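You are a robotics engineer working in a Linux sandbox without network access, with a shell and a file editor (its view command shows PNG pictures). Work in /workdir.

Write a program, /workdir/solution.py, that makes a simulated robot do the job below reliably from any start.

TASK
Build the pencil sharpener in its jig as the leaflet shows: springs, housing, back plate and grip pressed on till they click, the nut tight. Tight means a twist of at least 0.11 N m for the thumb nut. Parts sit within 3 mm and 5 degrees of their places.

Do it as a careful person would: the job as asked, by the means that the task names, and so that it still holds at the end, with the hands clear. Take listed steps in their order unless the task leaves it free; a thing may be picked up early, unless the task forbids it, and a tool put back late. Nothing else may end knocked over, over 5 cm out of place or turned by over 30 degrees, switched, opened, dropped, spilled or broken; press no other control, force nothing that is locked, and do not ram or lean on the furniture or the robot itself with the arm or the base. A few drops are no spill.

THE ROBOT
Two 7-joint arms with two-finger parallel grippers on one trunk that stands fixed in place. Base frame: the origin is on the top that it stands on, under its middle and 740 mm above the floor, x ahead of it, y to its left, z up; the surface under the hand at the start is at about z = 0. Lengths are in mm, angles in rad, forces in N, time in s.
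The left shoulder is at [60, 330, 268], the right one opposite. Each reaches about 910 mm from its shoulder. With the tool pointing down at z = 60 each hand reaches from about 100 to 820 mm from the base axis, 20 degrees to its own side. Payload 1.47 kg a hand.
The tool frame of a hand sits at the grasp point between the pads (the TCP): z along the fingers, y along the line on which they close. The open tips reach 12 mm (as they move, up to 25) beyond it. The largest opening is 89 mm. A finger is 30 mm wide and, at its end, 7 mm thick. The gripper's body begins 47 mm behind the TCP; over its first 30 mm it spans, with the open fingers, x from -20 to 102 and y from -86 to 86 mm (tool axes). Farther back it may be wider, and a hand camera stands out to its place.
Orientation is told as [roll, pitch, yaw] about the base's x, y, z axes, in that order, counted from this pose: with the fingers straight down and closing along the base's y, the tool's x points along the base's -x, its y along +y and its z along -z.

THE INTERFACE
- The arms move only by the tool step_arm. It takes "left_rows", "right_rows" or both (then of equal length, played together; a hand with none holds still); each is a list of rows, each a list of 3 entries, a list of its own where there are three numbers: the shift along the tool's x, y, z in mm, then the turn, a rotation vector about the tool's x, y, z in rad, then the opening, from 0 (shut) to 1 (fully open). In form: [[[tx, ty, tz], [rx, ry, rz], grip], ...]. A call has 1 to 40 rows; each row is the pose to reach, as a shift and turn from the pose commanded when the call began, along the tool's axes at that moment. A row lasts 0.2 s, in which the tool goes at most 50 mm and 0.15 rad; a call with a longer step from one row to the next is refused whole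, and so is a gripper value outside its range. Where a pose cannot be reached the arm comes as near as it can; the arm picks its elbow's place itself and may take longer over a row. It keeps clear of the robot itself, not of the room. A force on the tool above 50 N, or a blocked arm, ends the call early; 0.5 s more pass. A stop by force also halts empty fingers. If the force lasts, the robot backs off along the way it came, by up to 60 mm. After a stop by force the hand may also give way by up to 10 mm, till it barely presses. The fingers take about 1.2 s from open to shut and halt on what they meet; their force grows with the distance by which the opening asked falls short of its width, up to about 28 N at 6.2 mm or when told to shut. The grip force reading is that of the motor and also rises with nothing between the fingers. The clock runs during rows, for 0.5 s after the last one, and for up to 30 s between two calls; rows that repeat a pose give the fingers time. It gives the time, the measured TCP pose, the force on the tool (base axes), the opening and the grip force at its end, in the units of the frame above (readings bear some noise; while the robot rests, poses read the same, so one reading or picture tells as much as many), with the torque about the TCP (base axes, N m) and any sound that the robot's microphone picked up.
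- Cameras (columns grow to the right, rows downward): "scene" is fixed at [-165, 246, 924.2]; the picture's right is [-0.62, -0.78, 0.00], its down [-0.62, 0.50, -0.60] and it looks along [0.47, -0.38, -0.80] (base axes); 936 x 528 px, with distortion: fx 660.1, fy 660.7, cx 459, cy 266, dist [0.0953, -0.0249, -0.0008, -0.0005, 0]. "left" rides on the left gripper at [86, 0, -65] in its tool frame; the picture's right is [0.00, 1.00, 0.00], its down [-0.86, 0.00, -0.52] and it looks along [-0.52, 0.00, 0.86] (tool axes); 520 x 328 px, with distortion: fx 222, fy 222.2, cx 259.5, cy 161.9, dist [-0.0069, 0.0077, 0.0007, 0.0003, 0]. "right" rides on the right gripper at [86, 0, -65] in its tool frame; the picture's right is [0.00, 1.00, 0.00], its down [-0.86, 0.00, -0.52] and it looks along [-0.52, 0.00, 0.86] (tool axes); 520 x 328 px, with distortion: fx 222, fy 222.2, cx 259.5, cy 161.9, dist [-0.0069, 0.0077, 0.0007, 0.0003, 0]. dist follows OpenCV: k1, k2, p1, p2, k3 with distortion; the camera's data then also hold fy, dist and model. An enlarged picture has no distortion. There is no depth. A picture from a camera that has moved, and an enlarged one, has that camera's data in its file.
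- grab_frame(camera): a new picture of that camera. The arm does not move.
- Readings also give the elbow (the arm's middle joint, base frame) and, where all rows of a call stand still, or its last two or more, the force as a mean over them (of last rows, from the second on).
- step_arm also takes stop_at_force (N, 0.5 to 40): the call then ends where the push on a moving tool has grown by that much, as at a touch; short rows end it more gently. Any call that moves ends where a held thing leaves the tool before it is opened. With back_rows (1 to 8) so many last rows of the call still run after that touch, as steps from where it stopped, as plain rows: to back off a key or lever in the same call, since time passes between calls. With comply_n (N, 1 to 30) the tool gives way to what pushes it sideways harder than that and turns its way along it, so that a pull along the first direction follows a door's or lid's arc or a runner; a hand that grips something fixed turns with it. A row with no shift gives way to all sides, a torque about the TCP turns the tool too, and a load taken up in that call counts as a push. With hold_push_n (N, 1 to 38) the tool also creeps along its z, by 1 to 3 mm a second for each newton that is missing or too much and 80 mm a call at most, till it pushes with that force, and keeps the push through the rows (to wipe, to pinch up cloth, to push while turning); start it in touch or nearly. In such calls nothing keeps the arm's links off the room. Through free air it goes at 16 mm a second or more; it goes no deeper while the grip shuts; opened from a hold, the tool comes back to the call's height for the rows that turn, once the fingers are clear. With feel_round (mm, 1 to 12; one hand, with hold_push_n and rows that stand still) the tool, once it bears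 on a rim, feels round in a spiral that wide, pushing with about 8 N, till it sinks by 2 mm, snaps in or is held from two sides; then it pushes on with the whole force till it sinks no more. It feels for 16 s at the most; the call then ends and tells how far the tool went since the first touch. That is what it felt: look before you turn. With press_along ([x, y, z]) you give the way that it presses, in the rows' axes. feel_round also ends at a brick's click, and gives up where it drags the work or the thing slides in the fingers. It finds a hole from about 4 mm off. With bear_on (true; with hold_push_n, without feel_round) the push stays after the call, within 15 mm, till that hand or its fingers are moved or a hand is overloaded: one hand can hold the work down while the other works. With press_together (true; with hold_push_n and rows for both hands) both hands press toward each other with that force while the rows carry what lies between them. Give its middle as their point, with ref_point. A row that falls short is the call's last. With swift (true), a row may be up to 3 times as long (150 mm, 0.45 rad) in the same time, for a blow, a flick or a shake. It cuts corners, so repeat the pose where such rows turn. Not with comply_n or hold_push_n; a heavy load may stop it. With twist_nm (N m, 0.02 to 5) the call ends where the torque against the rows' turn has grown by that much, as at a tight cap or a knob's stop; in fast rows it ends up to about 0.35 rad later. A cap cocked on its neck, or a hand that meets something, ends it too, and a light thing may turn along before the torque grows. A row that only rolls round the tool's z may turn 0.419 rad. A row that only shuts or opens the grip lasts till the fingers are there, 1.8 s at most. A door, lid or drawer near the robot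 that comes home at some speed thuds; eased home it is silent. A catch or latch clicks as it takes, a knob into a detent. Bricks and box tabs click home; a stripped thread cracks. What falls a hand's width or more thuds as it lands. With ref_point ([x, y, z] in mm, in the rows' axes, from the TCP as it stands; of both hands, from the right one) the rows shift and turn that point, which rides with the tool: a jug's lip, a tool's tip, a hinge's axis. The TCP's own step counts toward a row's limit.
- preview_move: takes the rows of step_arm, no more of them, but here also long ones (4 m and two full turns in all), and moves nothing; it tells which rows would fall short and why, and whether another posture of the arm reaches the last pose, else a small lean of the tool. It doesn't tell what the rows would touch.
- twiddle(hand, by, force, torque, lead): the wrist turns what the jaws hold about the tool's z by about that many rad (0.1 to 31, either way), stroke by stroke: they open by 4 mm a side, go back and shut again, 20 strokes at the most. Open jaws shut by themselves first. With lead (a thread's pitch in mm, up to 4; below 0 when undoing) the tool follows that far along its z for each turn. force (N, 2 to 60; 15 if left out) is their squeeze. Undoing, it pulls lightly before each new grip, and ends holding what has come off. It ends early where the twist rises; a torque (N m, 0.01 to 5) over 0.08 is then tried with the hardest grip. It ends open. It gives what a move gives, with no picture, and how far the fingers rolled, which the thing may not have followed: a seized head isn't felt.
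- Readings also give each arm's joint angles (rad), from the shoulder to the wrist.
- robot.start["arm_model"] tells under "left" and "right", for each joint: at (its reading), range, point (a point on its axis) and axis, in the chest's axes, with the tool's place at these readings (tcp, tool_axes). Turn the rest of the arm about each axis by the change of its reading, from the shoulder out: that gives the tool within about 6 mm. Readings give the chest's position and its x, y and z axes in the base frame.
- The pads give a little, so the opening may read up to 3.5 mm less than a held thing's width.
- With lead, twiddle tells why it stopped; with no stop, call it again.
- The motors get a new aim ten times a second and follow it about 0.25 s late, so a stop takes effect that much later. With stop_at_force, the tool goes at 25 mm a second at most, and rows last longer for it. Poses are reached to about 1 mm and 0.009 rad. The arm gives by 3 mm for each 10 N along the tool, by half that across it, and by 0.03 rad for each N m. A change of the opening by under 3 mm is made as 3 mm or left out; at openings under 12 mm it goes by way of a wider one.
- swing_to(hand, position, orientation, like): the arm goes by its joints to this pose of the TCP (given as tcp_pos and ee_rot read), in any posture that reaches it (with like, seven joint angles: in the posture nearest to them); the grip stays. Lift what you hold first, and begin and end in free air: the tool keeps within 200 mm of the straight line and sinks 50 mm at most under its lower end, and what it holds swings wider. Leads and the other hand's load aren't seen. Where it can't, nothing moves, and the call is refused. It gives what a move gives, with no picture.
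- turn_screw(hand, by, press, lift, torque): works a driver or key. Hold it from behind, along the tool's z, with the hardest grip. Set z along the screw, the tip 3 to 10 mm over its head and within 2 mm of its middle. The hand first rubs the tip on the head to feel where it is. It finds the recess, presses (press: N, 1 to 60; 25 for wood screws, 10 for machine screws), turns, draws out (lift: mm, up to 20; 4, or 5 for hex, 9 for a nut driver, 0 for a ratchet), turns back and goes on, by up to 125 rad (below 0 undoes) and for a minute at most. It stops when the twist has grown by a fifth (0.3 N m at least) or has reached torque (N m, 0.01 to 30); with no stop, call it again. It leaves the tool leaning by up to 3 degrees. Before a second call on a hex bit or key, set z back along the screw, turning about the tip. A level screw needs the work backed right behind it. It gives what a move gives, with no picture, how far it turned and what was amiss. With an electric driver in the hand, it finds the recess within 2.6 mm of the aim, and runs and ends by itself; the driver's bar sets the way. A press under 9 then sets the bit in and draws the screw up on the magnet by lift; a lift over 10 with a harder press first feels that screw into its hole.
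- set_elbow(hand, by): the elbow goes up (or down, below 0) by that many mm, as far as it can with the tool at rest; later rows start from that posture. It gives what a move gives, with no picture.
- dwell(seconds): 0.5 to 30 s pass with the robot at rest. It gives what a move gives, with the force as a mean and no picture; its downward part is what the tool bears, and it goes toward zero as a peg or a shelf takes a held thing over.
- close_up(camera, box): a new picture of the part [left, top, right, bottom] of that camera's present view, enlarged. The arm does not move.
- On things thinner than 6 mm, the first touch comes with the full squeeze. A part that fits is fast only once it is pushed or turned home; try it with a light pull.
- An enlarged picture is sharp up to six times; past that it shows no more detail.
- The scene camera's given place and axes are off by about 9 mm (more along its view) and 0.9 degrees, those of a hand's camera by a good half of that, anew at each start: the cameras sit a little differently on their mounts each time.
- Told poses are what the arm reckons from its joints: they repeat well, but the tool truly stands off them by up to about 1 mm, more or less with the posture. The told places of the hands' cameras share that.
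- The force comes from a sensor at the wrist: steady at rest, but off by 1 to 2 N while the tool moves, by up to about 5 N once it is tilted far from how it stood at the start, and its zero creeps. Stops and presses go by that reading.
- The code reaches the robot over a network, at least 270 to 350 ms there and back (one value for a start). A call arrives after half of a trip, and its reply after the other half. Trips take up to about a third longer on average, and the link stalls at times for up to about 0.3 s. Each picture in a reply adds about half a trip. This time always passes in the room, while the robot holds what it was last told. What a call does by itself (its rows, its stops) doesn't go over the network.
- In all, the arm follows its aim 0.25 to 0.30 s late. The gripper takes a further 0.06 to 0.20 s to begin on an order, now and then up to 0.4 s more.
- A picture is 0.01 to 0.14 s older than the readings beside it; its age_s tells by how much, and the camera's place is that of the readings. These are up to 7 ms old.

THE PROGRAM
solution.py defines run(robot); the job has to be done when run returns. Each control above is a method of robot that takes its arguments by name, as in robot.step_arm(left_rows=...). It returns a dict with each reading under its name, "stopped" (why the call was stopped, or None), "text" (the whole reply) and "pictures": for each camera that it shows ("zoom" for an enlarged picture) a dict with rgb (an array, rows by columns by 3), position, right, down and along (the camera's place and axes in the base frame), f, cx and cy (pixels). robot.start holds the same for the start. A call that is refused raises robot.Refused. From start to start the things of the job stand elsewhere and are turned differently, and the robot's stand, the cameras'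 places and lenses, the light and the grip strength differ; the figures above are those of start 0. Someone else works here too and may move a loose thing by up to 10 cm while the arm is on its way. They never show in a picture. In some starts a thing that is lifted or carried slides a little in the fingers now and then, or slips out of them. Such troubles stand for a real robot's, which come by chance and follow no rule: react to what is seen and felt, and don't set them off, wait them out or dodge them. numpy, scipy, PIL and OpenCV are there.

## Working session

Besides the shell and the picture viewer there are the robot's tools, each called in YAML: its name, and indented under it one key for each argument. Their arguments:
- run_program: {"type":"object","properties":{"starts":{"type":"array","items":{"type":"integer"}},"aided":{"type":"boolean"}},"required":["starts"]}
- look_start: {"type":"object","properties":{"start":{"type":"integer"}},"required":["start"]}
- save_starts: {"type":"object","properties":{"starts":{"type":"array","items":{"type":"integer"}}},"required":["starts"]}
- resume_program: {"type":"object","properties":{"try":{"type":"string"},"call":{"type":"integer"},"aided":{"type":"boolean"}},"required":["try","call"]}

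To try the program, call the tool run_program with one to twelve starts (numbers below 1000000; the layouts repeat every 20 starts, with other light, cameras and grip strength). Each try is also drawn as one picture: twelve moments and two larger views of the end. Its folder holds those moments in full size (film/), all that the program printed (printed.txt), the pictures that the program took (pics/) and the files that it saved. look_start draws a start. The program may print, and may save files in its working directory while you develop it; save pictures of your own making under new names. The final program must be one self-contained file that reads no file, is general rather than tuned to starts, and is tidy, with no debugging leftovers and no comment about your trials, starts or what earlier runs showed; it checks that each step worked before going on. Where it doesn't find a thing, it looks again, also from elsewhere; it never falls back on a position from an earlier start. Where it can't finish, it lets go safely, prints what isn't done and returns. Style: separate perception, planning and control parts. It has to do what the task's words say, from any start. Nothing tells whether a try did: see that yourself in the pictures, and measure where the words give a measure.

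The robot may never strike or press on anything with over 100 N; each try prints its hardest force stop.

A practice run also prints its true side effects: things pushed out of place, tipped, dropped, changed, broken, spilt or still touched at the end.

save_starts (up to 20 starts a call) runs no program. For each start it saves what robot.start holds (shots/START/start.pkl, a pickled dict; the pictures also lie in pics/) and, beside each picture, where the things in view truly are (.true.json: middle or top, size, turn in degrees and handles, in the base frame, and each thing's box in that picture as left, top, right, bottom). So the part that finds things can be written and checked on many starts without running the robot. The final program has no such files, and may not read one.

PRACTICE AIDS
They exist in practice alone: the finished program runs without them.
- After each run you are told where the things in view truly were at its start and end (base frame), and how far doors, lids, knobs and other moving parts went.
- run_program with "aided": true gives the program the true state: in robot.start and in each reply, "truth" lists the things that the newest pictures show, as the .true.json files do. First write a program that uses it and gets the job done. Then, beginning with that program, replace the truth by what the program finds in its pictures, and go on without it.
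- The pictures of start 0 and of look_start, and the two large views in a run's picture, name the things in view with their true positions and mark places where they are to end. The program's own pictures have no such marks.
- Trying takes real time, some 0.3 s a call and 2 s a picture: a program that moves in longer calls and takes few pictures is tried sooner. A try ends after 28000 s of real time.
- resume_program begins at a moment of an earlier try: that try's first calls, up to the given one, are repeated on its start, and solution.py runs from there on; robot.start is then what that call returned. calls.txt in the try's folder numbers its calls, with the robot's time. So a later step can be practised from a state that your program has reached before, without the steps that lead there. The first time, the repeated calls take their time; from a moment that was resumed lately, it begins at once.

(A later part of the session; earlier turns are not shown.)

View /workdir/pics/o.png

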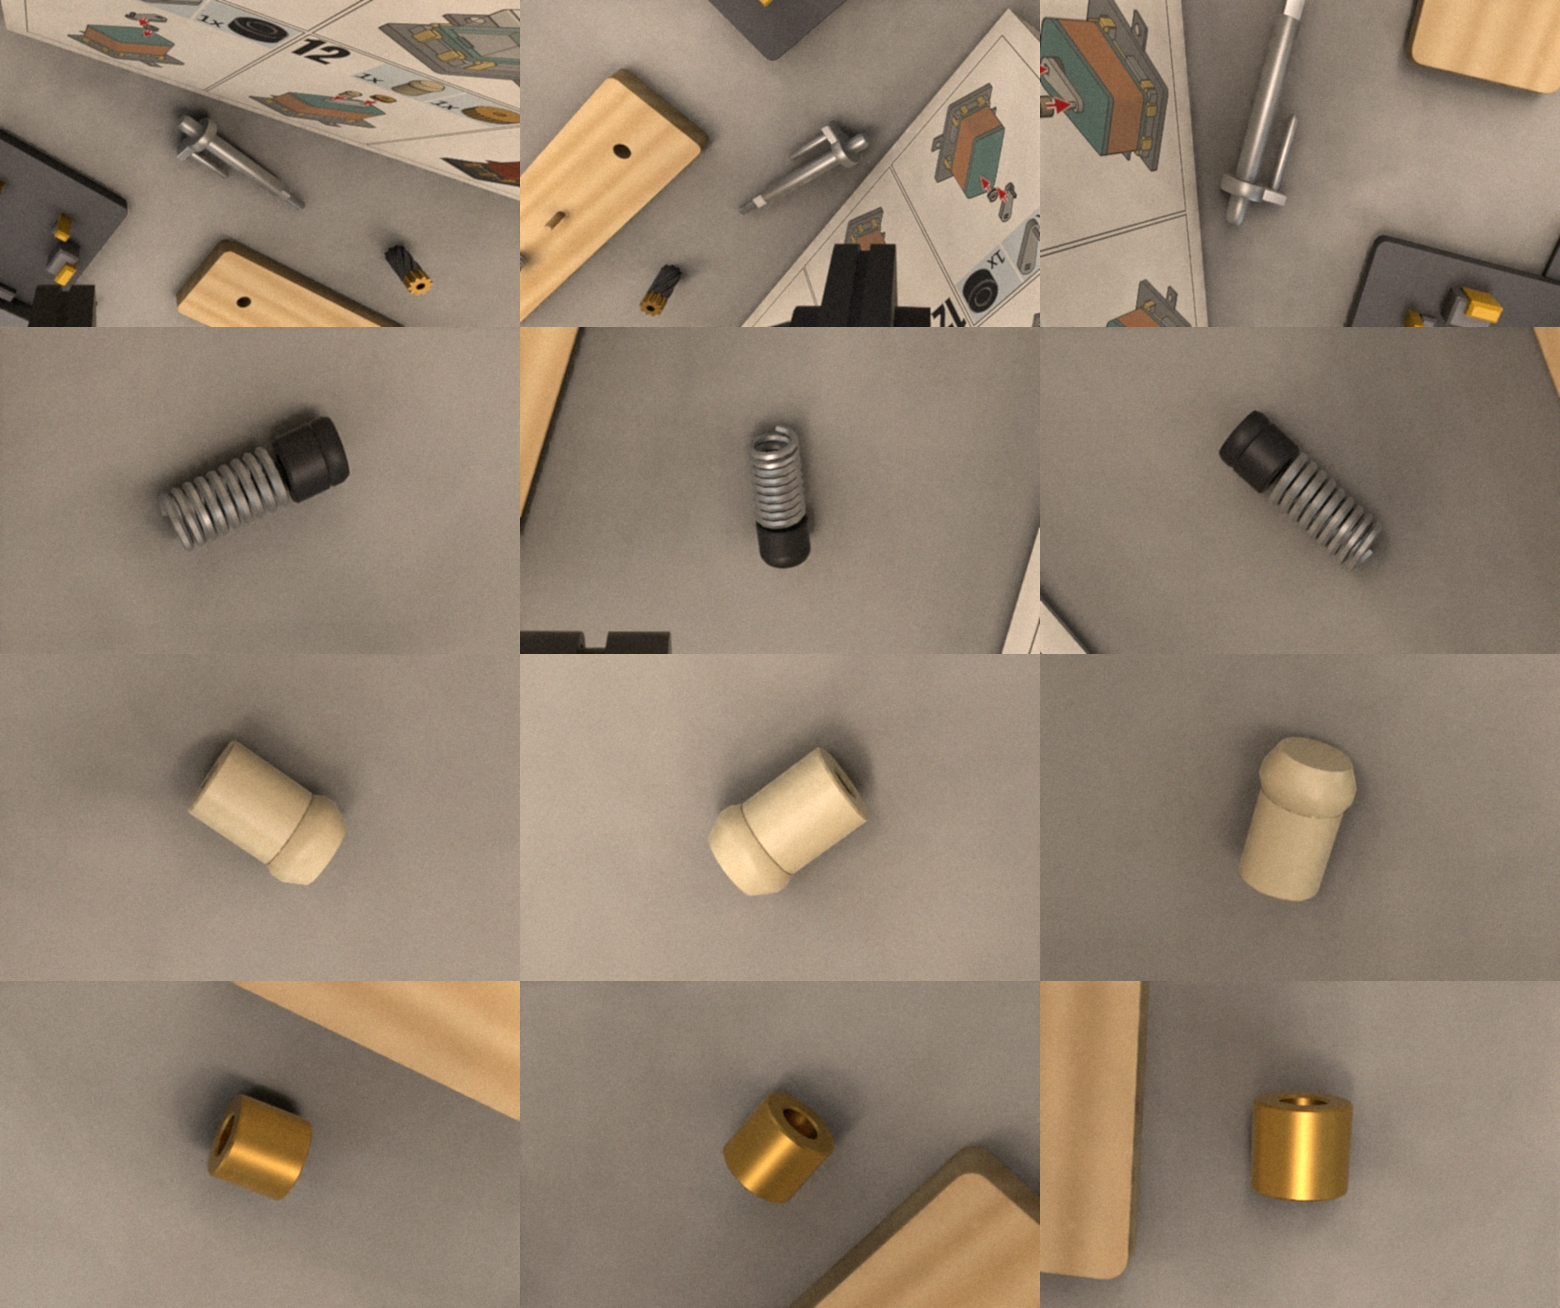

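```bash
cd /workdir && wc -l src/*.py && cat src/00_head.py src/10_shape.py src/15_parts.py
```

```text
   114 src/00_head.py
   217 src/10_shape.py
   320 src/15_parts.py
   164 src/20_view.py
    66 src/30_fit.py
   183 src/35_search.py
   168 src/38_world.py
   329 src/40_plan.py
   179 src/50_control.py
   416 src/60_job.py
  2156 total
"""Builds the pencil sharpener in its jig, step by step as the leaflet shows.

Sections: geometry, part models, perception, planning, control, the job.
Lengths are in mm, angles in rad, forces in N.  Poses are 4x4 matrices.
A hand's frame has its origin at the TCP, z towards the wrist and x away from the camera.
The jig's frame has its origin under the spindle, on the table, and x towards the chuck's tabs.
"""
from contextlib import suppress
from dataclasses import dataclass, replace
from functools import cached_property, partial
from itertools import islice, product

import cv2
import numpy as np
from scipy.spatial import Delaunay, cKDTree
from scipy.spatial.transform import Rotation

# =============================================================================
# Geometry
# =============================================================================

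def rigid(rotation=np.eye(3), position=(0, 0, 0)):
    pose = np.eye(4)
    pose[:3, :3], pose[:3, 3] = rotation, position
    return pose


def flat(x=0.0, y=0.0, z=0.0, yaw=0.0):
    """Pose of an upright thing."""
    c, s = np.cos(yaw), np.sin(yaw)
    return rigid([[c, -s, 0], [s, c, 0], [0, 0, 1]], (x, y, z))


def leaning(lean):
    """A turn about y that tips z towards -x."""
    return from_vector([0, 0, 0, 0, -lean, 0])


def inverse(pose):
    return rigid(pose[:3, :3].T, -pose[:3, :3].T @ pose[:3, 3])


def apply(pose, points):
    return np.asarray(points, float) @ pose[:3, :3].T + pose[:3, 3]


def from_vector(vector):
    """Pose from a shift and a rotation vector."""
    return rigid(Rotation.from_rotvec(vector[3:]).as_matrix(), vector[:3])


def to_vector(pose):
    return np.r_[pose[:3, 3], Rotation.from_matrix(pose[:3, :3]).as_rotvec()]


def shifted(pose, dx=0.0, dy=0.0, dz=0.0):
    return flat(dx, dy, dz) @ pose


def yaw_of(pose):
    return float(np.arctan2(-pose[0, 1], pose[1, 1]))


def upright(pose):
    return flat(*pose[:3, 3], yaw_of(pose))


def between(a, b, share):
    return a @ from_vector(share * to_vector(inverse(a) @ b))


def steps_along(poses, shift, turn):
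    """The poses after the first, with others put between them so that no step is longer than this shift and turn."""
    path = []
    for start, goal in zip(poses, poses[1:]):
        step = to_vector(inverse(start) @ goal)
        n = int(max(1, np.ceil(np.linalg.norm(step[:3]) / shift), np.ceil(np.linalg.norm(step[3:]) / turn)))
        path += [between(start, goal, (i + 1) / n) for i in range(n)]
    return path


def distance(a, b):
    return float(np.linalg.norm(a[:3, 3] - b[:3, 3]))


def distance_across(a, b):
    return float(np.linalg.norm(a[:2, 3] - b[:2, 3]))


def grid(low, high, step):
    x, y = np.meshgrid(np.arange(low[0] + step / 2, high[0], step), np.arange(low[1] + step / 2, high[1], step))
    return np.c_[x.ravel(), y.ravel()]


def at_height(xy, z):
    return np.c_[xy, np.full(len(xy), z)]


def tilt_of(pose):
    return float(np.arccos(min(1.0, abs(pose[2, 2]))))


def wrap(angle, period=2 * np.pi):
    return (angle + period / 2) % period - period / 2


def unit(vectors):
    return vectors / np.maximum(np.linalg.norm(vectors, axis=-1, keepdims=True), 1e-9)


def cross2(a, b):
    return a[..., 0] * b[..., 1] - a[..., 1] * b[..., 0]


# =============================================================================
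# Part models
# =============================================================================

@dataclass
class Prism:
    """An upright solid between two heights; its first loop is the outline, the others are holes."""
    loops: list
    low: float
    high: float
    colour: str = ""
    clear: bool = False

    def __post_init__(self):
        self.starts = np.vstack(self.loops)
        self.runs = np.vstack([np.roll(loop, -1, 0) - loop for loop in self.loops])
        self.corner_min, self.corner_max = self.starts.min(0), self.starts.max(0)

    def covers(self, xy):
        rise = xy[:, None, 1] - self.starts[:, 1]
        spans = (rise >= 0) != (rise - self.runs[:, 1] >= 0)
        left = cross2(self.runs, xy[:, None] - self.starts) * self.runs[:, 1] > 0
        return (spans & left).sum(1) % 2 == 1

    @cached_property
    def corners(self):
        return np.r_[at_height(self.loops[0], self.low), at_height(self.loops[0], self.high)]

    def face(self, step):
        """Points inside the top face."""
        xy = grid(self.corner_min, self.corner_max, step)
        return at_height(xy[self.covers(xy)], self.high)

    def border(self, step):
        """Points round the top face."""
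        counts = np.ceil(np.linalg.norm(self.runs, axis=1) / step).astype(int)
        xy = [start + np.outer(np.arange(n) / max(n, 1), run) for start, run, n in zip(self.starts, self.runs, counts)]
        return at_height(np.vstack(xy), self.high)

    def blocks(self, points, eye):
        """Which of the sight lines from the points to the eye pass through this solid."""
        rays = eye - points
        slope = np.where(np.abs(rays[:, 2]) < 1e-6, 1e-6, rays[:, 2])
        t = np.sort(np.c_[self.low - points[:, 2], self.high - points[:, 2]] / slope[:, None], axis=1).clip(0, 1)
        a, b = points[:, :2] + t[:, :1] * rays[:, :2], points[:, :2] + t[:, 1:] * rays[:, :2]
        near = np.flatnonzero((t[:, 1] > t[:, 0]) & (np.maximum(a, b) > self.corner_min).all(1)
                              & (np.minimum(a, b) < self.corner_max).all(1))
        hit = np.zeros(len(points), bool)
        if len(near):
            a, step = a[near], (b - a)[near, None]
            gap = self.starts - a[:, None]
            det = cross2(step, self.runs) + 1e-12
            s, u = cross2(gap, self.runs) / det, cross2(gap, step) / det
            hit[near] = ((s > 0) & (s < 1) & (u >= 0) & (u < 1)).any(1) | self.covers(a)
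        return hit


class Shape:
    """A rigid thing: solids that hide and collide, and points on the edges that a camera can see.

    An edge point has a tangent and an outward direction.  With a radius it lies inside a rounded
    edge or on a cylinder's axis, and what is seen is the silhouette at that distance from it.
    """

    def __init__(self, spacing=1.0):
        self.spacing = spacing
        self.prisms = []
        self.rows = []
        self._edges = None

    @property
    def edges(self):
        if self._edges is None:
            table = np.vstack(self.rows)
            self._edges = table[:, :3], table[:, 3:6], table[:, 6:9], table[:, 9], table[:, 10]
        return self._edges

    @cached_property
    def tops(self):
        """Points on what a hand meets from above."""
        return np.vstack([points for p in self.prisms for points in (p.border(4 * self.spacing), p.face(8 * self.spacing))])

    @cached_property
    def corners(self):
        return np.vstack([prism.corners for prism in self.prisms])

    @cached_property
    def radius(self):
        return float(np.linalg.norm(self.corners[:, :2], axis=1).max())

    @cached_property
    def height(self):
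        return float(self.corners[:, 2].max())

    @cached_property
    def bounds(self):
        (x0, y0, low), (x1, y1, high) = self.corners.min(0), self.corners.max(0)
        return Prism([rectangle(x0, x1, y0, y1)], low, high)

    def count(self, length, least=2):
        return max(least, int(round(length / self.spacing)))

    def add(self, points, tangents, outward, radius=0.0, weight=1.0):
        n = len(points)
        self.rows.append(np.c_[points, np.broadcast_to(tangents, (n, 3)), np.broadcast_to(outward, (n, 3)),
                               np.full(n, radius), np.full(n, weight)])
        self._edges = None

    def line(self, a, b, outward, radius=0.0, weight=1.0):
        a, b = np.array(a, float), np.array(b, float)
        n = self.count(np.linalg.norm(b - a))
        self.add(a + np.outer((np.arange(n) + 0.5) / n, b - a), unit(b - a), outward, radius, weight)

    def arc(self, x, y, z, r, start=0.0, sweep=2 * np.pi, side=1, radius=0.0, weight=1.0):
        n = self.count(r * sweep, int(sweep * 4))
        angle = start + sweep * (np.arange(n) + 0.5) / n
        c, s, zero = np.cos(angle), np.sin(angle), np.zeros(n)
        self.add(np.c_[x + r * c, y + r * s, zero + z], np.c_[-s, c, zero], np.c_[side * c, side * s, zero + 0.5],
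                 radius, weight)

    def flanks(self, x, y, r, low, high, weight=1.0):
        """The two silhouettes of an upright cylinder."""
        for a, b in ((low, high), (high, low)):
            self.line((x, y, a), (x, y, b), (0, 0, 0), r, weight)

    def rim(self, x0, x1, y0, y1, z, corners=(0, 0), side=1, radius=0.0, weight=1.0):
        """A level rectangle; corners are the radii at its low-x and high-x ends."""
        back, front = corners
        self.line((x0 + back, y0, z), (x1 - front, y0, z), (0, -side, 0.5), radius, weight)
        self.line((x0 + back, y1, z), (x1 - front, y1, z), (0, side, 0.5), radius, weight)
        self.line((x0, y0 + back, z), (x0, y1 - back, z), (-side, 0, 0.5), radius, weight)
        self.line((x1, y0 + front, z), (x1, y1 - front, z), (side, 0, 0.5), radius, weight)
        for x, y, r, start in corner_arcs(x0, x1, y0, y1, corners):
            if r > 1:
                self.arc(x, y, z, r, start, np.pi / 2, side, radius, weight)

    def uprights(self, x0, x1, y0, y1, low, high, corners=(0, 0), weight=1.0):
        for x, y, r, start in corner_arcs(x0, x1, y0, y1, corners):
            middle = start + np.pi / 4
            self.line((x, y, low), (x, y, high), (np.cos(middle), np.sin(middle), 0), r, weight)

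    def solid(self, outline, low, high, colour, holes=(), clear=False):
        self.prisms.append(Prism([outline, *holes], low, high, colour, clear))

    def box(self, x0, x1, y0, y1, low, high, colour, corners=(0, 0), holes=(), bevel=0.0, weight=1.0, foot=0.5):
        """A block; its top edges may be rounded by the bevel, and its foot line counts less."""
        y0, y1 = sorted((y0, y1))
        self.solid(rectangle(x0, x1, y0, y1, corners), low, high - 0.6 * bevel, colour, holes)
        inner = tuple(max(0.0, r - bevel) for r in corners)
        self.rim(x0 + bevel, x1 - bevel, y0 + bevel, y1 - bevel, high - bevel, inner, 1, bevel, weight)
        if foot:
            self.rim(x0, x1, y0, y1, low + 0.5 * bevel, corners, weight=weight * foot)
        self.uprights(x0, x1, y0, y1, low + bevel, high - bevel, corners, weight)

    def guide(self, x0, x1, y0, y1, low, high, colour, inset, taper):
        """A block whose top is chamfered."""
        y0, y1 = sorted((y0, y1))
        self.box(x0, x1, y0, y1, low, high - taper, colour)
        self.solid(rectangle(x0 + inset, x1 - inset, y0 + inset, y1 - inset), high - taper, high, colour)
        self.rim(x0 + inset, x1 - inset, y0 + inset, y1 - inset, high, weight=0.5)

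    def cylinder(self, x, y, r, low, high, colour, bore=0.0, bevel=0.0, weight=1.0, foot=0.5):
        self.solid(circle(x, y, r), low, high - 0.6 * bevel, colour, [circle(x, y, bore)] if bore else ())
        self.flanks(x, y, r, low + bevel, high - bevel, weight)
        self.arc(x, y, high - bevel, r - bevel, radius=bevel, weight=weight)
        if foot:
            self.arc(x, y, low + bevel, r, weight=weight * foot)
        if bore:
            self.arc(x, y, high - bevel, bore, side=-1, weight=weight)

    def pin(self, x, y, r, low, high, colour, tip, taper=2.0, weight=1.0):
        """A rod whose end tapers to the tip radius."""
        self.solid(circle(x, y, r), low, high - taper, colour)
        self.solid(circle(x, y, tip), high - taper, high, colour)
        self.flanks(x, y, r, low + 1, high - taper, weight)
        self.arc(x, y, high, tip, weight=weight)

    def teeth(self, count, root, tip, z, phase=0.0, weight=1.0):
        """The outline of a gear's teeth, inner ones if the tip radius is the smaller."""
        side = np.sign(tip - root)
        for middle in phase + np.arange(count) * 2 * np.pi / count:
            angles = middle + np.array([-0.7, -0.3, -0.13, 0.13, 0.3]) * 2 * np.pi / count
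            corners = np.c_[np.cos(angles), np.sin(angles)] * np.c_[[root, root, tip, tip, root]]
            for a, b in zip(corners, corners[1:]):
                self.line((*a, z), (*b, z), (*(side * unit(b - a)[::-1] * [1, -1]), 0.5), weight=weight)


def joined(bodies):
    """One shape made of several upright ones, given as (shape, pose)."""
    whole = Shape()
    for shape, pose in bodies:
        pose = upright(pose)
        turn, (x, y, z) = pose[:3, :3].T, pose[:3, 3]
        points, tangents, outward, radius, weight = shape.edges
        whole.rows.append(np.c_[apply(pose, points), tangents @ turn, outward @ turn, radius, weight])
        whole.prisms += [Prism([loop @ turn[:2, :2] + (x, y) for loop in p.loops], p.low + z, p.high + z, p.colour, p.clear)
                         for p in shape.prisms]
    return whole


def corner_arcs(x0, x1, y0, y1, corners):
    back, front = corners
    return [(x1 - front, y1 - front, front, 0.0), (x0 + back, y1 - back, back, np.pi / 2),
            (x0 + back, y0 + back, back, np.pi), (x1 - front, y0 + front, front, 1.5 * np.pi)]


def rectangle(x0, x1, y0, y1, corners=(0, 0)):
    return np.array([(x + r * np.cos(start + a), y + r * np.sin(start + a))
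                     for x, y, r, start in corner_arcs(x0, x1, y0, y1, corners)
                     for a in np.linspace(0, np.pi / 2, 7 if r > 0 else 1)])


def circle(x, y, r):
    angle = np.linspace(0, 2 * np.pi, 16 if r < 6 else 32, endpoint=False)
    return np.c_[x + r * np.cos(angle), y + r * np.sin(angle)]


BODY = (-82, 30, -29, 29)
BODY_CORNERS = (4.4, 13.5)
RODS = [(16.5, 16.5), (-16.5, -16.5)]
POSTS = [(-16.5, 16.5), (16.5, -16.5)]
ROLLER_ORBIT, CRANK_LENGTH = 10.5, 46.0


def jig_shape():
    shape = Shape(1.2)
    shape.box(-96, 54, -45, 45, 0, 10, "dark", corners=(4, 4), bevel=0.9)
    shape.box(-85.5, -29.5, -34, 34, 10, 22.5, "grey")
    shape.guide(-29.5, -23.5, -20, 20, 10, 15.5, "grey", 1.0, 1.5)
    for side in (1, -1):
        shape.box(-38, -14, side * 45, side * 67, 0, 3, "dark")
        shape.guide(6, 22, side * 23.5, side * 35.5, 10, 22.5, "grey", 1.0, 1.5)
        shape.guide(23.5, 29.5, side * 16, side * 22, 10, 15.5, "grey", 1.0, 1.5)
        for x0, x1, y0, y1 in ((-78, -66, 29.5, 35.5), (6, 18, 29.5, 35.5), (-88.5, -82.5, 12, 24), (30.5, 34.5, 16, 22)):
            shape.guide(x0, x1, side * y0, side * y1, 10, 28, "brass", 1.0, 2.0)
    return shape


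def block_shape():
    shape = Shape(1.5)
    shape.box(-100, 100, -25, 25, 0, 12, "wood", corners=(4.4, 4.4), bevel=0.5)
    return shape


def chuck_shape():
    shape = Shape(1.0)
    shape.box(-23, 23, -23, 23, 0, 12, "brass", corners=(7.5, 7.5), bevel=0.7, holes=[circle(0, 0, 5.5)])
    shape.arc(0, 0, 11.5, 5.5, side=-1)
    for side, (x, y) in zip((1, -1), RODS):
        shape.pin(x, y, 2.5, 12, 46, "steel", 1.5)
        shape.box(23, 40, side * 5, side * 13, 0, 10, "cream", bevel=1, weight=0.5)
    return shape


def front_plate_shape():
    shape = Shape(1.0)
    window, bores = (-75.5, -32.5, -23.5, 23.5), [(0, 0, 4.55)] + [(x, y, 3.1) for x, y in RODS]
    shape.box(*BODY, 0, 8, "teal", BODY_CORNERS, [rectangle(*window)] + [circle(*bore) for bore in bores], bevel=0.5)
    for z in (0, 8):
        shape.rim(*window, z, side=-1)
        for x, y, r in bores:
            shape.arc(x, y, z, r, side=-1)
    shape.cylinder(0, 0, 11, 8, 12.5, "teal", bore=8.4)
    for x, y in POSTS:
        shape.cylinder(x, y, 4, 8, 48, "teal")
        shape.pin(x, y, 2, 48, 58, "teal", 1.2)
    for lip in ((-21, 9, 24, 25.6), (-21, 9, -25.6, -24), (25, 26.6, -9, 9), (-78.6, -77, -9, 9)):
        shape.box(*lip, 8, 12, "teal", bevel=0.6, weight=0.4)
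    return shape


def spring_shape():
    shape = Shape(0.5)
    shape.cylinder(0, 0, 5, 0.6, 20, "steel", weight=0.4, foot=1)
    shape.cylinder(0, 0, 5, 20, 29, "black")
    return shape


def drawer_shape():
    shape = Shape(1.0)
    shape.solid(rectangle(-21, 21, -23, 23), 0, 54, "clear", clear=True)
    for z, inset, weight in ((2, 0, 1.0), (52, 0, 0.7), (54, 1, 0.7)):
        shape.rim(inset - 21, 21 - inset, inset - 23, 23 - inset, z, weight=weight)
    shape.uprights(-21, 21, -23, 23, 2, 52, weight=0.6)
    for side in (1, -1):
        shape.line((21, side * 20, 3), (21, side * 20, 51), (1, 0, 0))
        shape.line((side * 20, -22, 0), (side * 20, 22, 0), (side, 0, 0))
    shape.solid(rectangle(12.1, 16.3, -19.8, 19.8), 54, 54.1, "red")
    shape.rim(12.1, 16.3, -19.8, 19.8, 54.1, weight=2)
    return shape


def sleeve_shape(radius, height, bore, colour):
    shape = Shape(0.5)
    shape.cylinder(0, 0, radius, 0, height, colour, bore=bore, bevel=0.4)
    return shape


def spindle_shape():
    shape = Shape(0.5)
    shape.cylinder(0, 0, 3.5, 2, 10, "steel")
    shape.cylinder(0, 0, 8, 10, 15, "steel")
    shape.box(6.5, 14.8, -4.5, 4.5, 10.5, 14.3, "steel")
    shape.pin(ROLLER_ORBIT, 0, 2, 14.3, 40, "steel", 1.2)
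    shape.cylinder(0, 0, 4, 15, 65, "steel")
    shape.box(-2.8, 2.8, -2.8, 2.8, 65, 71, "steel", weight=2, foot=1)
    shape.pin(0, 0, 2.5, 72, 84, "steel", 1.5, taper=1)
    return shape


def roller_shape():
    shape = Shape(0.5)
    shape.cylinder(0, 0, 6, 0, 22, "steel", weight=0.4)
    shape.solid(circle(0, 0, 5), 22, 28, "brass", [circle(0, 0, 2.3)])
    shape.arc(0, 0, 28, 2.3, side=-1, weight=3)
    return shape


def ring_gear_shape():
    shape = Shape(0.8)
    shape.solid(circle(0, 0, 21), 0, 8, "cream", [circle(0, 0, 15.5)])
    shape.flanks(0, 0, 21, 0, 8)
    for z, weight in ((0, 0.5), (8, 1.0)):
        shape.arc(0, 0, z, 21, weight=weight)
    for x, y in POSTS:
        shape.cylinder(x, y, 4.7, 0, 8, "cream", bore=2.4, weight=2)
    return shape


def housing_shape():
    shape = Shape(1.5)
    inside, corners = (-79, 27, -26, 26), (1.4, 10.5)
    shape.box(*BODY, 0, 52, "red", BODY_CORNERS, [rectangle(*inside, corners)])
    for z in (0, 52):
        shape.rim(*inside, z, corners, side=-1)
    return shape


def back_plate_shape():
    shape = Shape(1.2)
    shape.box(*BODY, 3, 11, "teal", BODY_CORNERS, [circle(0, 0, 4.6)], bevel=0.6)
    shape.arc(0, 0, 11, 4.6, side=-1, weight=2)
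    return shape


def crank_shape():
    shape = Shape(0.6)
    taper = np.arcsin((9 - 6) / CRANK_LENGTH)
    ends = [(0, 9, -np.pi / 2 - taper, np.pi + 2 * taper), (-CRANK_LENGTH, 6, np.pi / 2 + taper, np.pi - 2 * taper)]
    outline = [(x + r * np.cos(a), r * np.sin(a)) for x, r, start, sweep in ends for a in start + np.linspace(0, sweep, 12)]
    shape.solid(np.array(outline), 0, 8, "steel", [rectangle(-3.2, 3.2, -3.2, 3.2)])
    for z in (0, 8):
        for x, r, start, sweep in ends:
            shape.arc(x, 0, z, r, start, sweep)
        shape.line((*outline[11], z), (*outline[12], z), (0, 1, 0.5))
        shape.line((*outline[23], z), (*outline[0], z), (0, -1, 0.5))
    for x, r, _, _ in ends:
        shape.flanks(x, 0, r, 0, 8)
    shape.rim(-3.2, 3.2, -3.2, 3.2, 8, side=-1, weight=2.5)
    shape.pin(-CRANK_LENGTH, 0, 2.5, 8, 24, "steel", 1.5)
    return shape


def grip_shape():
    shape = Shape(0.5)
    shape.cylinder(0, 0, 7.6, 0, 16.7, "cream", foot=1)
    for r, high in ((8.6, 20), (6.5, 25)):
        shape.solid(circle(0, 0, r), 19, high, "cream")
        shape.arc(0, 0, high, r)
    return shape


def nut_shape():
    shape = Shape(0.6)
    shape.cylinder(0, 0, 12, 4, 13, "brass", weight=0.5)
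    shape.arc(0, 0, 13, 2.8, side=-1, weight=3)
    return shape


def leaflet_shape():
    """A white sheet on a board that leans back towards x."""
    shape = Shape(4.0)
    foot, top, half = np.array([-97.5, 0, 5]), np.array([52, 0, 263]), np.array([0, 210, 0])
    for side, end in ((-1, foot), (1, top)):
        shape.line(foot + side * half, top + side * half, (0, side, 0))
        shape.line(end - half, end + half, side * unit(top - foot))
    stairs = np.linspace(foot, top, 21)
    for (x0, _, z0), (x1, _, z1) in zip(stairs, stairs[1:]):
        shape.solid(rectangle(x0, x1 + 4, -210, 210), z0 - 5, z1, "white", clear=True)
    return shape


def arm_base_shape():
    shape = Shape(2.0)
    shape.solid(circle(0, 0, 63), 0, 10, "white")
    for low, high in ((0, 30), (30, 60), (60, 100), (100, 150), (150, 210)):
        shape.solid(circle(0, 0, 47), low, high, "white")
    shape.solid(circle(0, 0, 60), 210, 320, "white")
    return shape


def trunk_shape():
    shape = Shape(2.0)
    for low, high in ((0, 20), (20, 60)):
        shape.solid(circle(0, 0, 50), low, high, "dark")
    shape.solid(rectangle(-50, 75, -25, 25), 85, 118, "dark")
    shape.solid(circle(-75, 0, 36), 85, 125, "dark")
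    for low in range(120, 720, 40):
        shape.solid(circle(-0.3 * (low - 100), 0, 25), low, low + 40, "dark")
    return shape


FULL_OPENING = 88.8
PAD_HALF_WIDTH = 16.0
TOOL_AXES = np.array([-1.0, 1.0, -1.0])


def finger_reach(opening):
    """How far the tips lie beyond the TCP; the fingers swing on links."""
    return float(np.sqrt(55 ** 2 - (opening / 2 - 8.93) ** 2) - 30.04)


def finger_boxes(opening):
    """The fingers as boxes (x0, x1, y0, y1, z0) in the hand's frame, each reaching up to the wrist."""
    tip, gap = -finger_reach(opening), opening / 2
    finger = [(-16, 16, gap, gap + 7, tip), (-8, 8, gap + 7, gap + 14, tip + 8), (-18, 18, gap, gap + 30, tip + 41),
              (-20, 20, gap, gap + 42, tip + 55)]
    return finger + [(x0, x1, -y1, -y0, z) for x0, x1, y0, y1, z in finger]


def hand_boxes(opening):
    return finger_boxes(opening) + [(-102, 38, -38, 38, 47), (-48, 48, -48, 48, 130)]


def fingers_shape(opening):
    """What the fingers hide from the hand's own camera."""
    shape = Shape()
    for x0, x1, y0, y1, z in finger_boxes(opening):
        shape.solid(rectangle(x0, x1, y0, y1), z, 80, "black")
    return shape


@dataclass
class Grasp:
    """Where the fingers take a part: a spot on it, the height of the tips, its width there and the hand's heading.

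    aside puts the spot that far towards the camera's edge of the pads.  A leaning hand's tips are lowest at that edge.
    """
    x: float
    y: float
    tip: float
    width: float
    yaw: float
    aside: float = 0.0
    lean: float = 0.0

    @property
    def hand(self):
        """The hand's pose in the part's frame."""
        corner = flat(self.x, self.y, self.tip, self.yaw) @ flat(self.aside - PAD_HALF_WIDTH) @ leaning(self.lean)
        return corner @ flat(PAD_HALF_WIDTH, 0, finger_reach(self.width))

    @property
    def opening(self):
        return min(self.width + 12, FULL_OPENING)


def grasps(x, y, tip, width, yaw=np.pi, ways=2, aside=0.0):
    return [Grasp(x, y, tip, width, yaw + i * 2 * np.pi / ways, aside) for i in range(ways)]


@dataclass(eq=False)
class Part:
    """A thing on the table, and for the sharpener's parts how it is taken and fitted.

    turns: in how many ways it looks the same when turned.  seat: its place in the jig's frame.
    halts: the heights above the seat at which it is lined up, each with the part that it has to meet.
    grasps: how it is held to be fitted, best first.  handles: how else it may be held to be moved.
    rest: the height above the seat at which it comes to a stop, or is let go if the fingers have no room lower down.
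    peek: how far the hand stands back along its x at a halt, so that the part doesn't hide what it has to meet.
    touch: the force at which its last descent is stopped.
    sure: the score from which on a search counts as having found it.
    """
    name: str
    shape: Shape
    turns: int = 1
    seat: np.ndarray = None
    halts: list = ()
    grasps: list = ()
    handles: list = ()
    rest: float = 0.0
    slides_home: bool = False
    clicks: bool = False
    peek: float = 0.0
    touch: float = 5.0
    sure: float = 0.55


ROUND = 24
TABLE_HEIGHT = 0.4
CRANK_SAG = 0.16
TRUNK, ARM_BASE = trunk_shape(), arm_base_shape()
JIG = Part("jig", jig_shape(), seat=flat(), sure=0.22)
BLOCK = Part("pegged block", block_shape())
LEAFLET = Part("leaflet", leaflet_shape())
CHUCK = Part("chuck", chuck_shape(), 1, flat(0, 0, 10), [(21, JIG)], grasps(-11.75, 0, 3, 46),
             grasps(*RODS[0], 20, 5, ways=12) + grasps(*RODS[1], 20, 5, ways=12))
FRONT = Part("front plate", front_plate_shape(), 1, flat(0, 0, 22.5), [(38, JIG)], grasps(-20, 0, 2, 58),
             grasps(*POSTS[0], 28, 8, ways=12) + grasps(*POSTS[1], 28, 8, ways=12))
SPRINGS = [Part(f"spring {i + 1}", spring_shape(), ROUND, flat(x, y, 30.5), [(30, CHUCK)], grasps(0, 0, 20, 10, 0.75 * np.pi),
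                rest=2.2, clicks=True) for i, (x, y) in enumerate(RODS)]
BUSH = Part("bush", sleeve_shape(8, 14, 4.05, "brass"), ROUND, flat(0, 0, 30.5), [(48, FRONT), (8, FRONT)],
            grasps(0, 0, 8, 16, 1.25 * np.pi, aside=12.7), grasps(0, 0, 3, 16, ways=1), rest=1.5, slides_home=True, touch=1.5)
DRAWER = Part("drawer", drawer_shape(), 1, flat(-54, 0, 22.5), [(16, FRONT)], grasps(0, 0, 32, 46),
              grasps(0, 0, 32, 42, np.pi / 2), sure=0.42)
SPINDLE = Part("spindle", spindle_shape(), 1, flat(0, 0, 34.5, np.pi), [(14, BUSH)], grasps(0, 0, 46, 8, 0))
ROLLER = Part("roller", roller_shape(), ROUND, flat(-ROLLER_ORBIT, 0, 49.5), [(29, SPINDLE)], grasps(0, 0, 20, 12),
              rest=13, slides_home=True, peek=3)
RING = Part("ring gear", ring_gear_shape(), 2, flat(0, 0, 70.5), [(14, FRONT)], grasps(0, 0, 2, 42, 0.75 * np.pi),
            [Grasp(0, 0, 1.5, 42, 0.75 * np.pi + turn) for turn in (0, -0.3, 0.3, -0.55, 0.55)] + [Grasp(0, 0, 1.5, 56, np.pi / 4)])
HOUSING = Part("housing", housing_shape(), 1, flat(0, 0, 30.5), [(56, FRONT), (8, FRONT)], grasps(-26, 0, 36, 58),
               grasps(-80.5, 0, 36, 3, np.pi / 2) + grasps(28.5, 0, 36, 3, np.pi / 2), rest=1.4, clicks=True)
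BACK = Part("back plate", back_plate_shape(), 1, flat(0, 0, 79.5), [(41, SPINDLE), (7, HOUSING)], grasps(-22, 0, 4.5, 58),
            rest=0.7, clicks=True)
COLLAR = Part("collar", sleeve_shape(9, 8, 4.85, "black"), ROUND, flat(0, 0, 90.5), [(32, SPINDLE)], grasps(0, 0, 2, 18, ways=4),
              grasps(0, 0, 0.6, 18, ways=1), peek=8)
CRANK = Part("crank", crank_shape(), 1, flat(0, 0, 99.5), [(23, SPINDLE)], grasps(-8, 0, 2, 18),
             grasps(-CRANK_LENGTH, 0, 10, 5, ways=24), peek=8)
NUT = Part("thumb nut", nut_shape(), ROUND, flat(0, 0, 107.5), [(15, SPINDLE)], grasps(0, 0, 5, 24, ways=4),
           grasps(0, 0, 2, 24, ways=1), rest=5, peek=12, touch=3)
GRIP = Part("grip", grip_shape(), ROUND, flat(-CRANK_LENGTH, 0, 107.5), [(20, CRANK)], grasps(0, 0, 10, 17, ways=4),
            rest=0.9, clicks=True, peek=6, sure=0.38)
STEPS = [CHUCK, FRONT, *SPRINGS, BUSH, DRAWER, SPINDLE, ROLLER, RING, HOUSING, BACK, COLLAR, CRANK, NUT, GRIP]
PEGS = {SPINDLE: flat(-70, 0, 2), ROLLER: flat(-15, 0, 12), SPRINGS[0]: flat(30, 0, 12), SPRINGS[1]: flat(75, 0, 12)}
TURNING = [SPINDLE, ROLLER, CRANK, NUT, GRIP]
```

```bash
cd /workdir && cat src/20_view.py src/30_fit.py
```

```text
# =============================================================================
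# Perception
# =============================================================================

class View:
    """An undistorted picture by a hand's camera (x right, y down, z along the view), and how the hand stood."""

    def __init__(self, picture, hand, mount, opening):
        self.rgb = picture["rgb"]
        self.focal = picture["f"]
        self.centre = np.array([picture["cx"], picture["cy"]])
        self.size = np.array(self.rgb.shape[1::-1])
        self.hand, self.opening, self.fingers = hand, opening, (fingers_shape(opening), hand)
        self.pose = hand @ mount
        self._slopes = {}

    @cached_property
    def channels(self):
        """Brightness and two colour differences."""
        r, g, b = cv2.split(self.rgb.astype(np.float32))
        return cv2.merge([(r + g + b) / 3, r - g, (r + g) / 2 - b])

    def free_of(self, bodies=()):
        """One in the picture; zero at its border and where the fingers or these bodies are."""
        mask = np.zeros(self.size[::-1], np.float32)
        mask[1:-1, 1:-1] = 1
        for shape, pose in (self.fingers, *bodies):
            for prism in shape.prisms:
                pixels = self.project(apply(pose, prism.corners)).clip(-9999, 9999).astype(np.int32)
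                cv2.fillConvexPoly(mask, cv2.convexHull(pixels), 0)
        return cv2.erode(mask, np.ones((7, 7)))

    @cached_property
    def clear(self):
        return self.free_of()

    def sample(self, picture, points):
        """A picture's values where these points show; zero outside it."""
        if not len(points):
            return np.zeros((0, *picture.shape[2:]))
        pixels = self.project(points).astype(np.float32)
        rows = pixels.reshape(len(pixels), -1, 2)
        values = cv2.remap(picture, rows[..., 0], rows[..., 1], cv2.INTER_LINEAR)
        return values.reshape(*pixels.shape[:-1], *picture.shape[2:])

    def tints(self, points, bodies):
        """Brightness, red over green and yellow over blue, as logarithms, at those of the points that can be seen."""
        points = points[(self.sample(self.clear, points) > 0.99) & ~hidden(points, self.pose[:3, 3], bodies)]
        r, g, b = np.log(self.sample(self.rgb, points) + 6.0).T
        return np.c_[(r + g + b) / 3, r - g, (r + g) / 2 - b]

    def project(self, points):
        local = (points - self.pose[:3, 3]) @ self.pose[:3, :3]
        return self.centre + self.focal * local[..., :2] / np.maximum(local[..., 2:], 1.0)

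    def rays(self, pixels):
        pixels = (np.asarray(pixels, float) - self.centre) / self.focal
        return np.concatenate([pixels, np.ones_like(pixels[..., :1])], -1) @ self.pose[:3, :3].T

    def onto_plane(self, pixels, z):
        rays = self.rays(pixels)
        return self.pose[:3, 3] + rays * (z - self.pose[2, 3]) / np.minimum(rays[..., 2:], -1e-3)

    def contains(self, pixels, margin=3):
        return ((pixels > margin) & (pixels < self.size - 1 - margin)).all(-1)

    def slopes(self, blur):
        """The channels' gradients by column and by row, and the brightness."""
        if blur not in self._slopes:
            picture = cv2.GaussianBlur(self.channels, (0, 0), blur)
            self._slopes[blur] = [cv2.Scharr(picture, -1, dx, 1 - dx, scale=blur / 32) for dx in (1, 0)]
            self._slopes[blur].append(picture[..., 0] + 25.0)
        return self._slopes[blur]

    def edge_strength(self, pixels, normals, offsets, blur):
        """At places along each normal: the slope across the edge, and its contrast if it runs the expected way."""
        tangents = normals[:, ::-1] * [-1, 1]
        across = along = level = 0.0
        for slide in (-1.5 * blur, 0.0, 1.5 * blur):
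            at = ((pixels + slide * tangents)[:, None] + offsets[:, None] * normals[:, None]).astype(np.float32)
            gx, gy, light = (cv2.remap(g, at[..., 0], at[..., 1], cv2.INTER_LINEAR, borderMode=cv2.BORDER_REPLICATE)
                             for g in self.slopes(blur))
            across = across + gx * normals[:, None, :1] + gy * normals[:, None, 1:]
            along = along + gx * tangents[:, None, :1] + gy * tangents[:, None, 1:]
            level = level + light
        size = np.linalg.norm(across, axis=2)
        return size, np.maximum(0.0, size - 0.8 * np.linalg.norm(along, axis=2)) / level


def hidden(points, eye, bodies):
    """Which points the bodies, as (shape, pose), hide from the eye."""
    result = np.zeros(len(points), bool)
    for shape, pose in bodies:
        back = inverse(pose)
        local, local_eye = apply(back, points), apply(back, eye)
        behind = np.flatnonzero(~result & shape.bounds.blocks(local, local_eye))
        for prism in shape.prisms:
            if len(behind) and not prism.clear:
                hit = prism.blocks(local[behind], local_eye)
                result[behind[hit]], behind = True, behind[~hit]
    return result


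def contour(shape, pose, eye):
    """The shape's edge points as seen from the eye: places, tangents, outward directions and which of them exist."""
    points, tangents, outward, radius, _ = shape.edges
    standing = (radius > 0) & (np.abs(tangents[:, 2]) > 0.99)
    points, tangents, outward = apply(pose, points), tangents @ pose[:3, :3].T, outward @ pose[:3, :3].T
    sight = unit(points - eye)
    side = unit(np.cross(tangents, sight))
    facing = (side * outward).sum(1)
    side[facing < -1e-6] *= -1
    on_corner = np.abs(outward).sum(1) > 1e-6
    exists = ~(standing & on_corner & (np.abs(facing) < 0.7))
    outward = np.where(standing[:, None], side, outward)
    on_silhouette = standing | ((outward * sight).sum(1) > -0.35)
    side = np.where(on_silhouette[:, None], side, unit(outward + 0.5 * pose[:3, 2]))
    return points + radius[:, None] * side, tangents, outward, exists


class EdgeTrace:
    """The visible edge points of a shape in one view, with the picture's edges along their normals."""

    def __init__(self, view, shape, pose, others, reach, blur=1.0):
        eye = view.pose[:3, 3]
        points, tangents, outward, exists = contour(shape, pose, eye)
        pixels = view.project(points)
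        index = np.flatnonzero(exists & view.contains(pixels))
        index = index[~hidden(points[index] + 0.25 * outward[index], eye, [(shape, pose)])]
        free = points[index] + 0.25 * outward[index] + 0.8 * unit(eye - points[index])
        index = index[~hidden(free, eye, [view.fingers, *others])]
        self.view, self.index = view, index
        self.points, self.pixels = points[index], pixels[index]
        run = view.project(self.points + 0.01 * tangents[index]) - self.pixels
        self.normals = unit(run)[:, ::-1] * [1, -1]
        self.scale = view.focal / np.linalg.norm(pose[:3, 3] - eye)
        self.weights = shape.edges[4][index] * np.minimum(1.0, np.linalg.norm(run, axis=1) / 0.01 / self.scale + 0.1)
        steps = int(np.ceil(max(4.0, reach * self.scale) / (0.6 * blur)))
        self.offsets = np.arange(-steps, steps + 1) * 0.6 * blur
        if len(index):
            size, strength = view.edge_strength(self.pixels, self.normals, self.offsets, blur)
            self._find_peaks(size, strength)

    def _find_peaks(self, size, strength):
        before, here, after = size[:, :-2], size[:, 1:-1], size[:, 2:]
        peak = (here > before) & (here >= after)
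        quality = strength[:, 1:-1] ** 2
        quality = np.where(peak, quality / (quality + 0.025 ** 2), 0.0)
        bend = np.minimum(before - 2 * here + after, -1e-9)
        place = self.offsets[1:-1] + np.clip(0.5 * (before - after) / bend, -1, 1) * (self.offsets[1] - self.offsets[0])
        best = np.argsort(-quality, axis=1)[:, :max(4, len(self.offsets) // 8)]
        self.peaks, self.quality = np.take_along_axis(place, best, 1), np.take_along_axis(quality, best, 1)

    def displacement(self, points):
        return ((self.view.project(points) - self.pixels) * self.normals).sum(-1)

    def match(self, shift, width):
        """For edge points shifted along their normals: how far off the picture's edge is, and how sure that is."""
        miss = self.peaks - shift[:, None]
        share = self.quality * np.exp(-0.5 * (miss / width) ** 2)
        total = share.sum(1)
        return (share * miss).sum(1) / (total + 1e-9), total / (total + 0.25), share.max(1)


@dataclass
class Fit:
    """A pose found in pictures, and the share of its edges that the pictures bear out."""
    pose: np.ndarray
    score: float


def best_of(fits):
    return max(fits, key=lambda fit: fit.score, default=Fit(flat(), 0.0))


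def sensitivities(trace, pivot):
    """How far each edge point moves across its edge, in pixels, for small shifts and turns about the pivot."""
    arms = trace.points - pivot[:3, 3]
    moves = [np.broadcast_to(axis, arms.shape) for axis in pivot[:3, :3].T]
    moves += [np.cross(axis, arms) for axis in pivot[:3, :3].T]
    return np.stack([trace.displacement(trace.points + 1e-4 * move) / 1e-4 for move in moves], 1)


def traces_of(views, shape, pose, others, width):
    traces = []
    for view in views:
        scale = view.focal / np.linalg.norm(pose[:3, 3] - view.pose[:3, 3])
        trace = EdgeTrace(view, shape, pose, others, 2.5 * width, 1.0 if width * scale < 5 else 2.0)
        if len(trace.index):
            traces.append(trace)
    return traces


def settle(traces, jacobians, width, spread, offset):
    """The step in the unknowns that lays the edge points on the pictures' edges, given their prior spread."""
    step = np.zeros(len(spread))
    for _ in range(8):
        matrix, pull = np.diag(spread ** -2.0), -(offset + step) / spread ** 2
        for trace, jacobian in zip(traces, jacobians):
            pixels = max(0.8, width * trace.scale)
            miss, sure, _ = trace.match(jacobian @ step, pixels)
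            weight = sure * trace.weights / (3 * pixels ** 2)
            matrix += jacobian.T @ (jacobian * weight[:, None])
            pull += jacobian.T @ (weight * miss)
        step += np.linalg.solve(matrix, pull)
    return step


def rate(views, shape, pose, others=(), width=0.25):
    traces = traces_of(views, shape, pose, others, width)
    if not traces:
        return Fit(pose, 0.0)
    found = np.concatenate([t.match(np.zeros(len(t.index)), max(1.0, width * t.scale))[2] for t in traces])
    weights = np.concatenate([t.weights for t in traces])
    return Fit(pose, float(found @ weights / (weights.sum() + 3)))


def refine(views, shape, pose, spread, others=(), widths=(1.5, 0.8, 0.4, 0.2, 0.2), pivot=None, width=0.25):
    """Fits a shape's pose; spread is the uncertainty of the given pose along and about the pivot's axes."""
    pivot = pose if pivot is None else pivot
    spread, rest = np.array(spread, float), inverse(pivot) @ pose
    offset = np.zeros(6)
    for stage in widths:
        frame = pivot @ from_vector(offset)
        traces = traces_of(views, shape, frame @ rest, others, stage)
        step = settle(traces, [sensitivities(trace, frame) for trace in traces], stage, spread, offset)
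        offset = to_vector(from_vector(offset) @ from_vector(step))
    return rate(views, shape, pivot @ from_vector(offset) @ rest, others, width)
```

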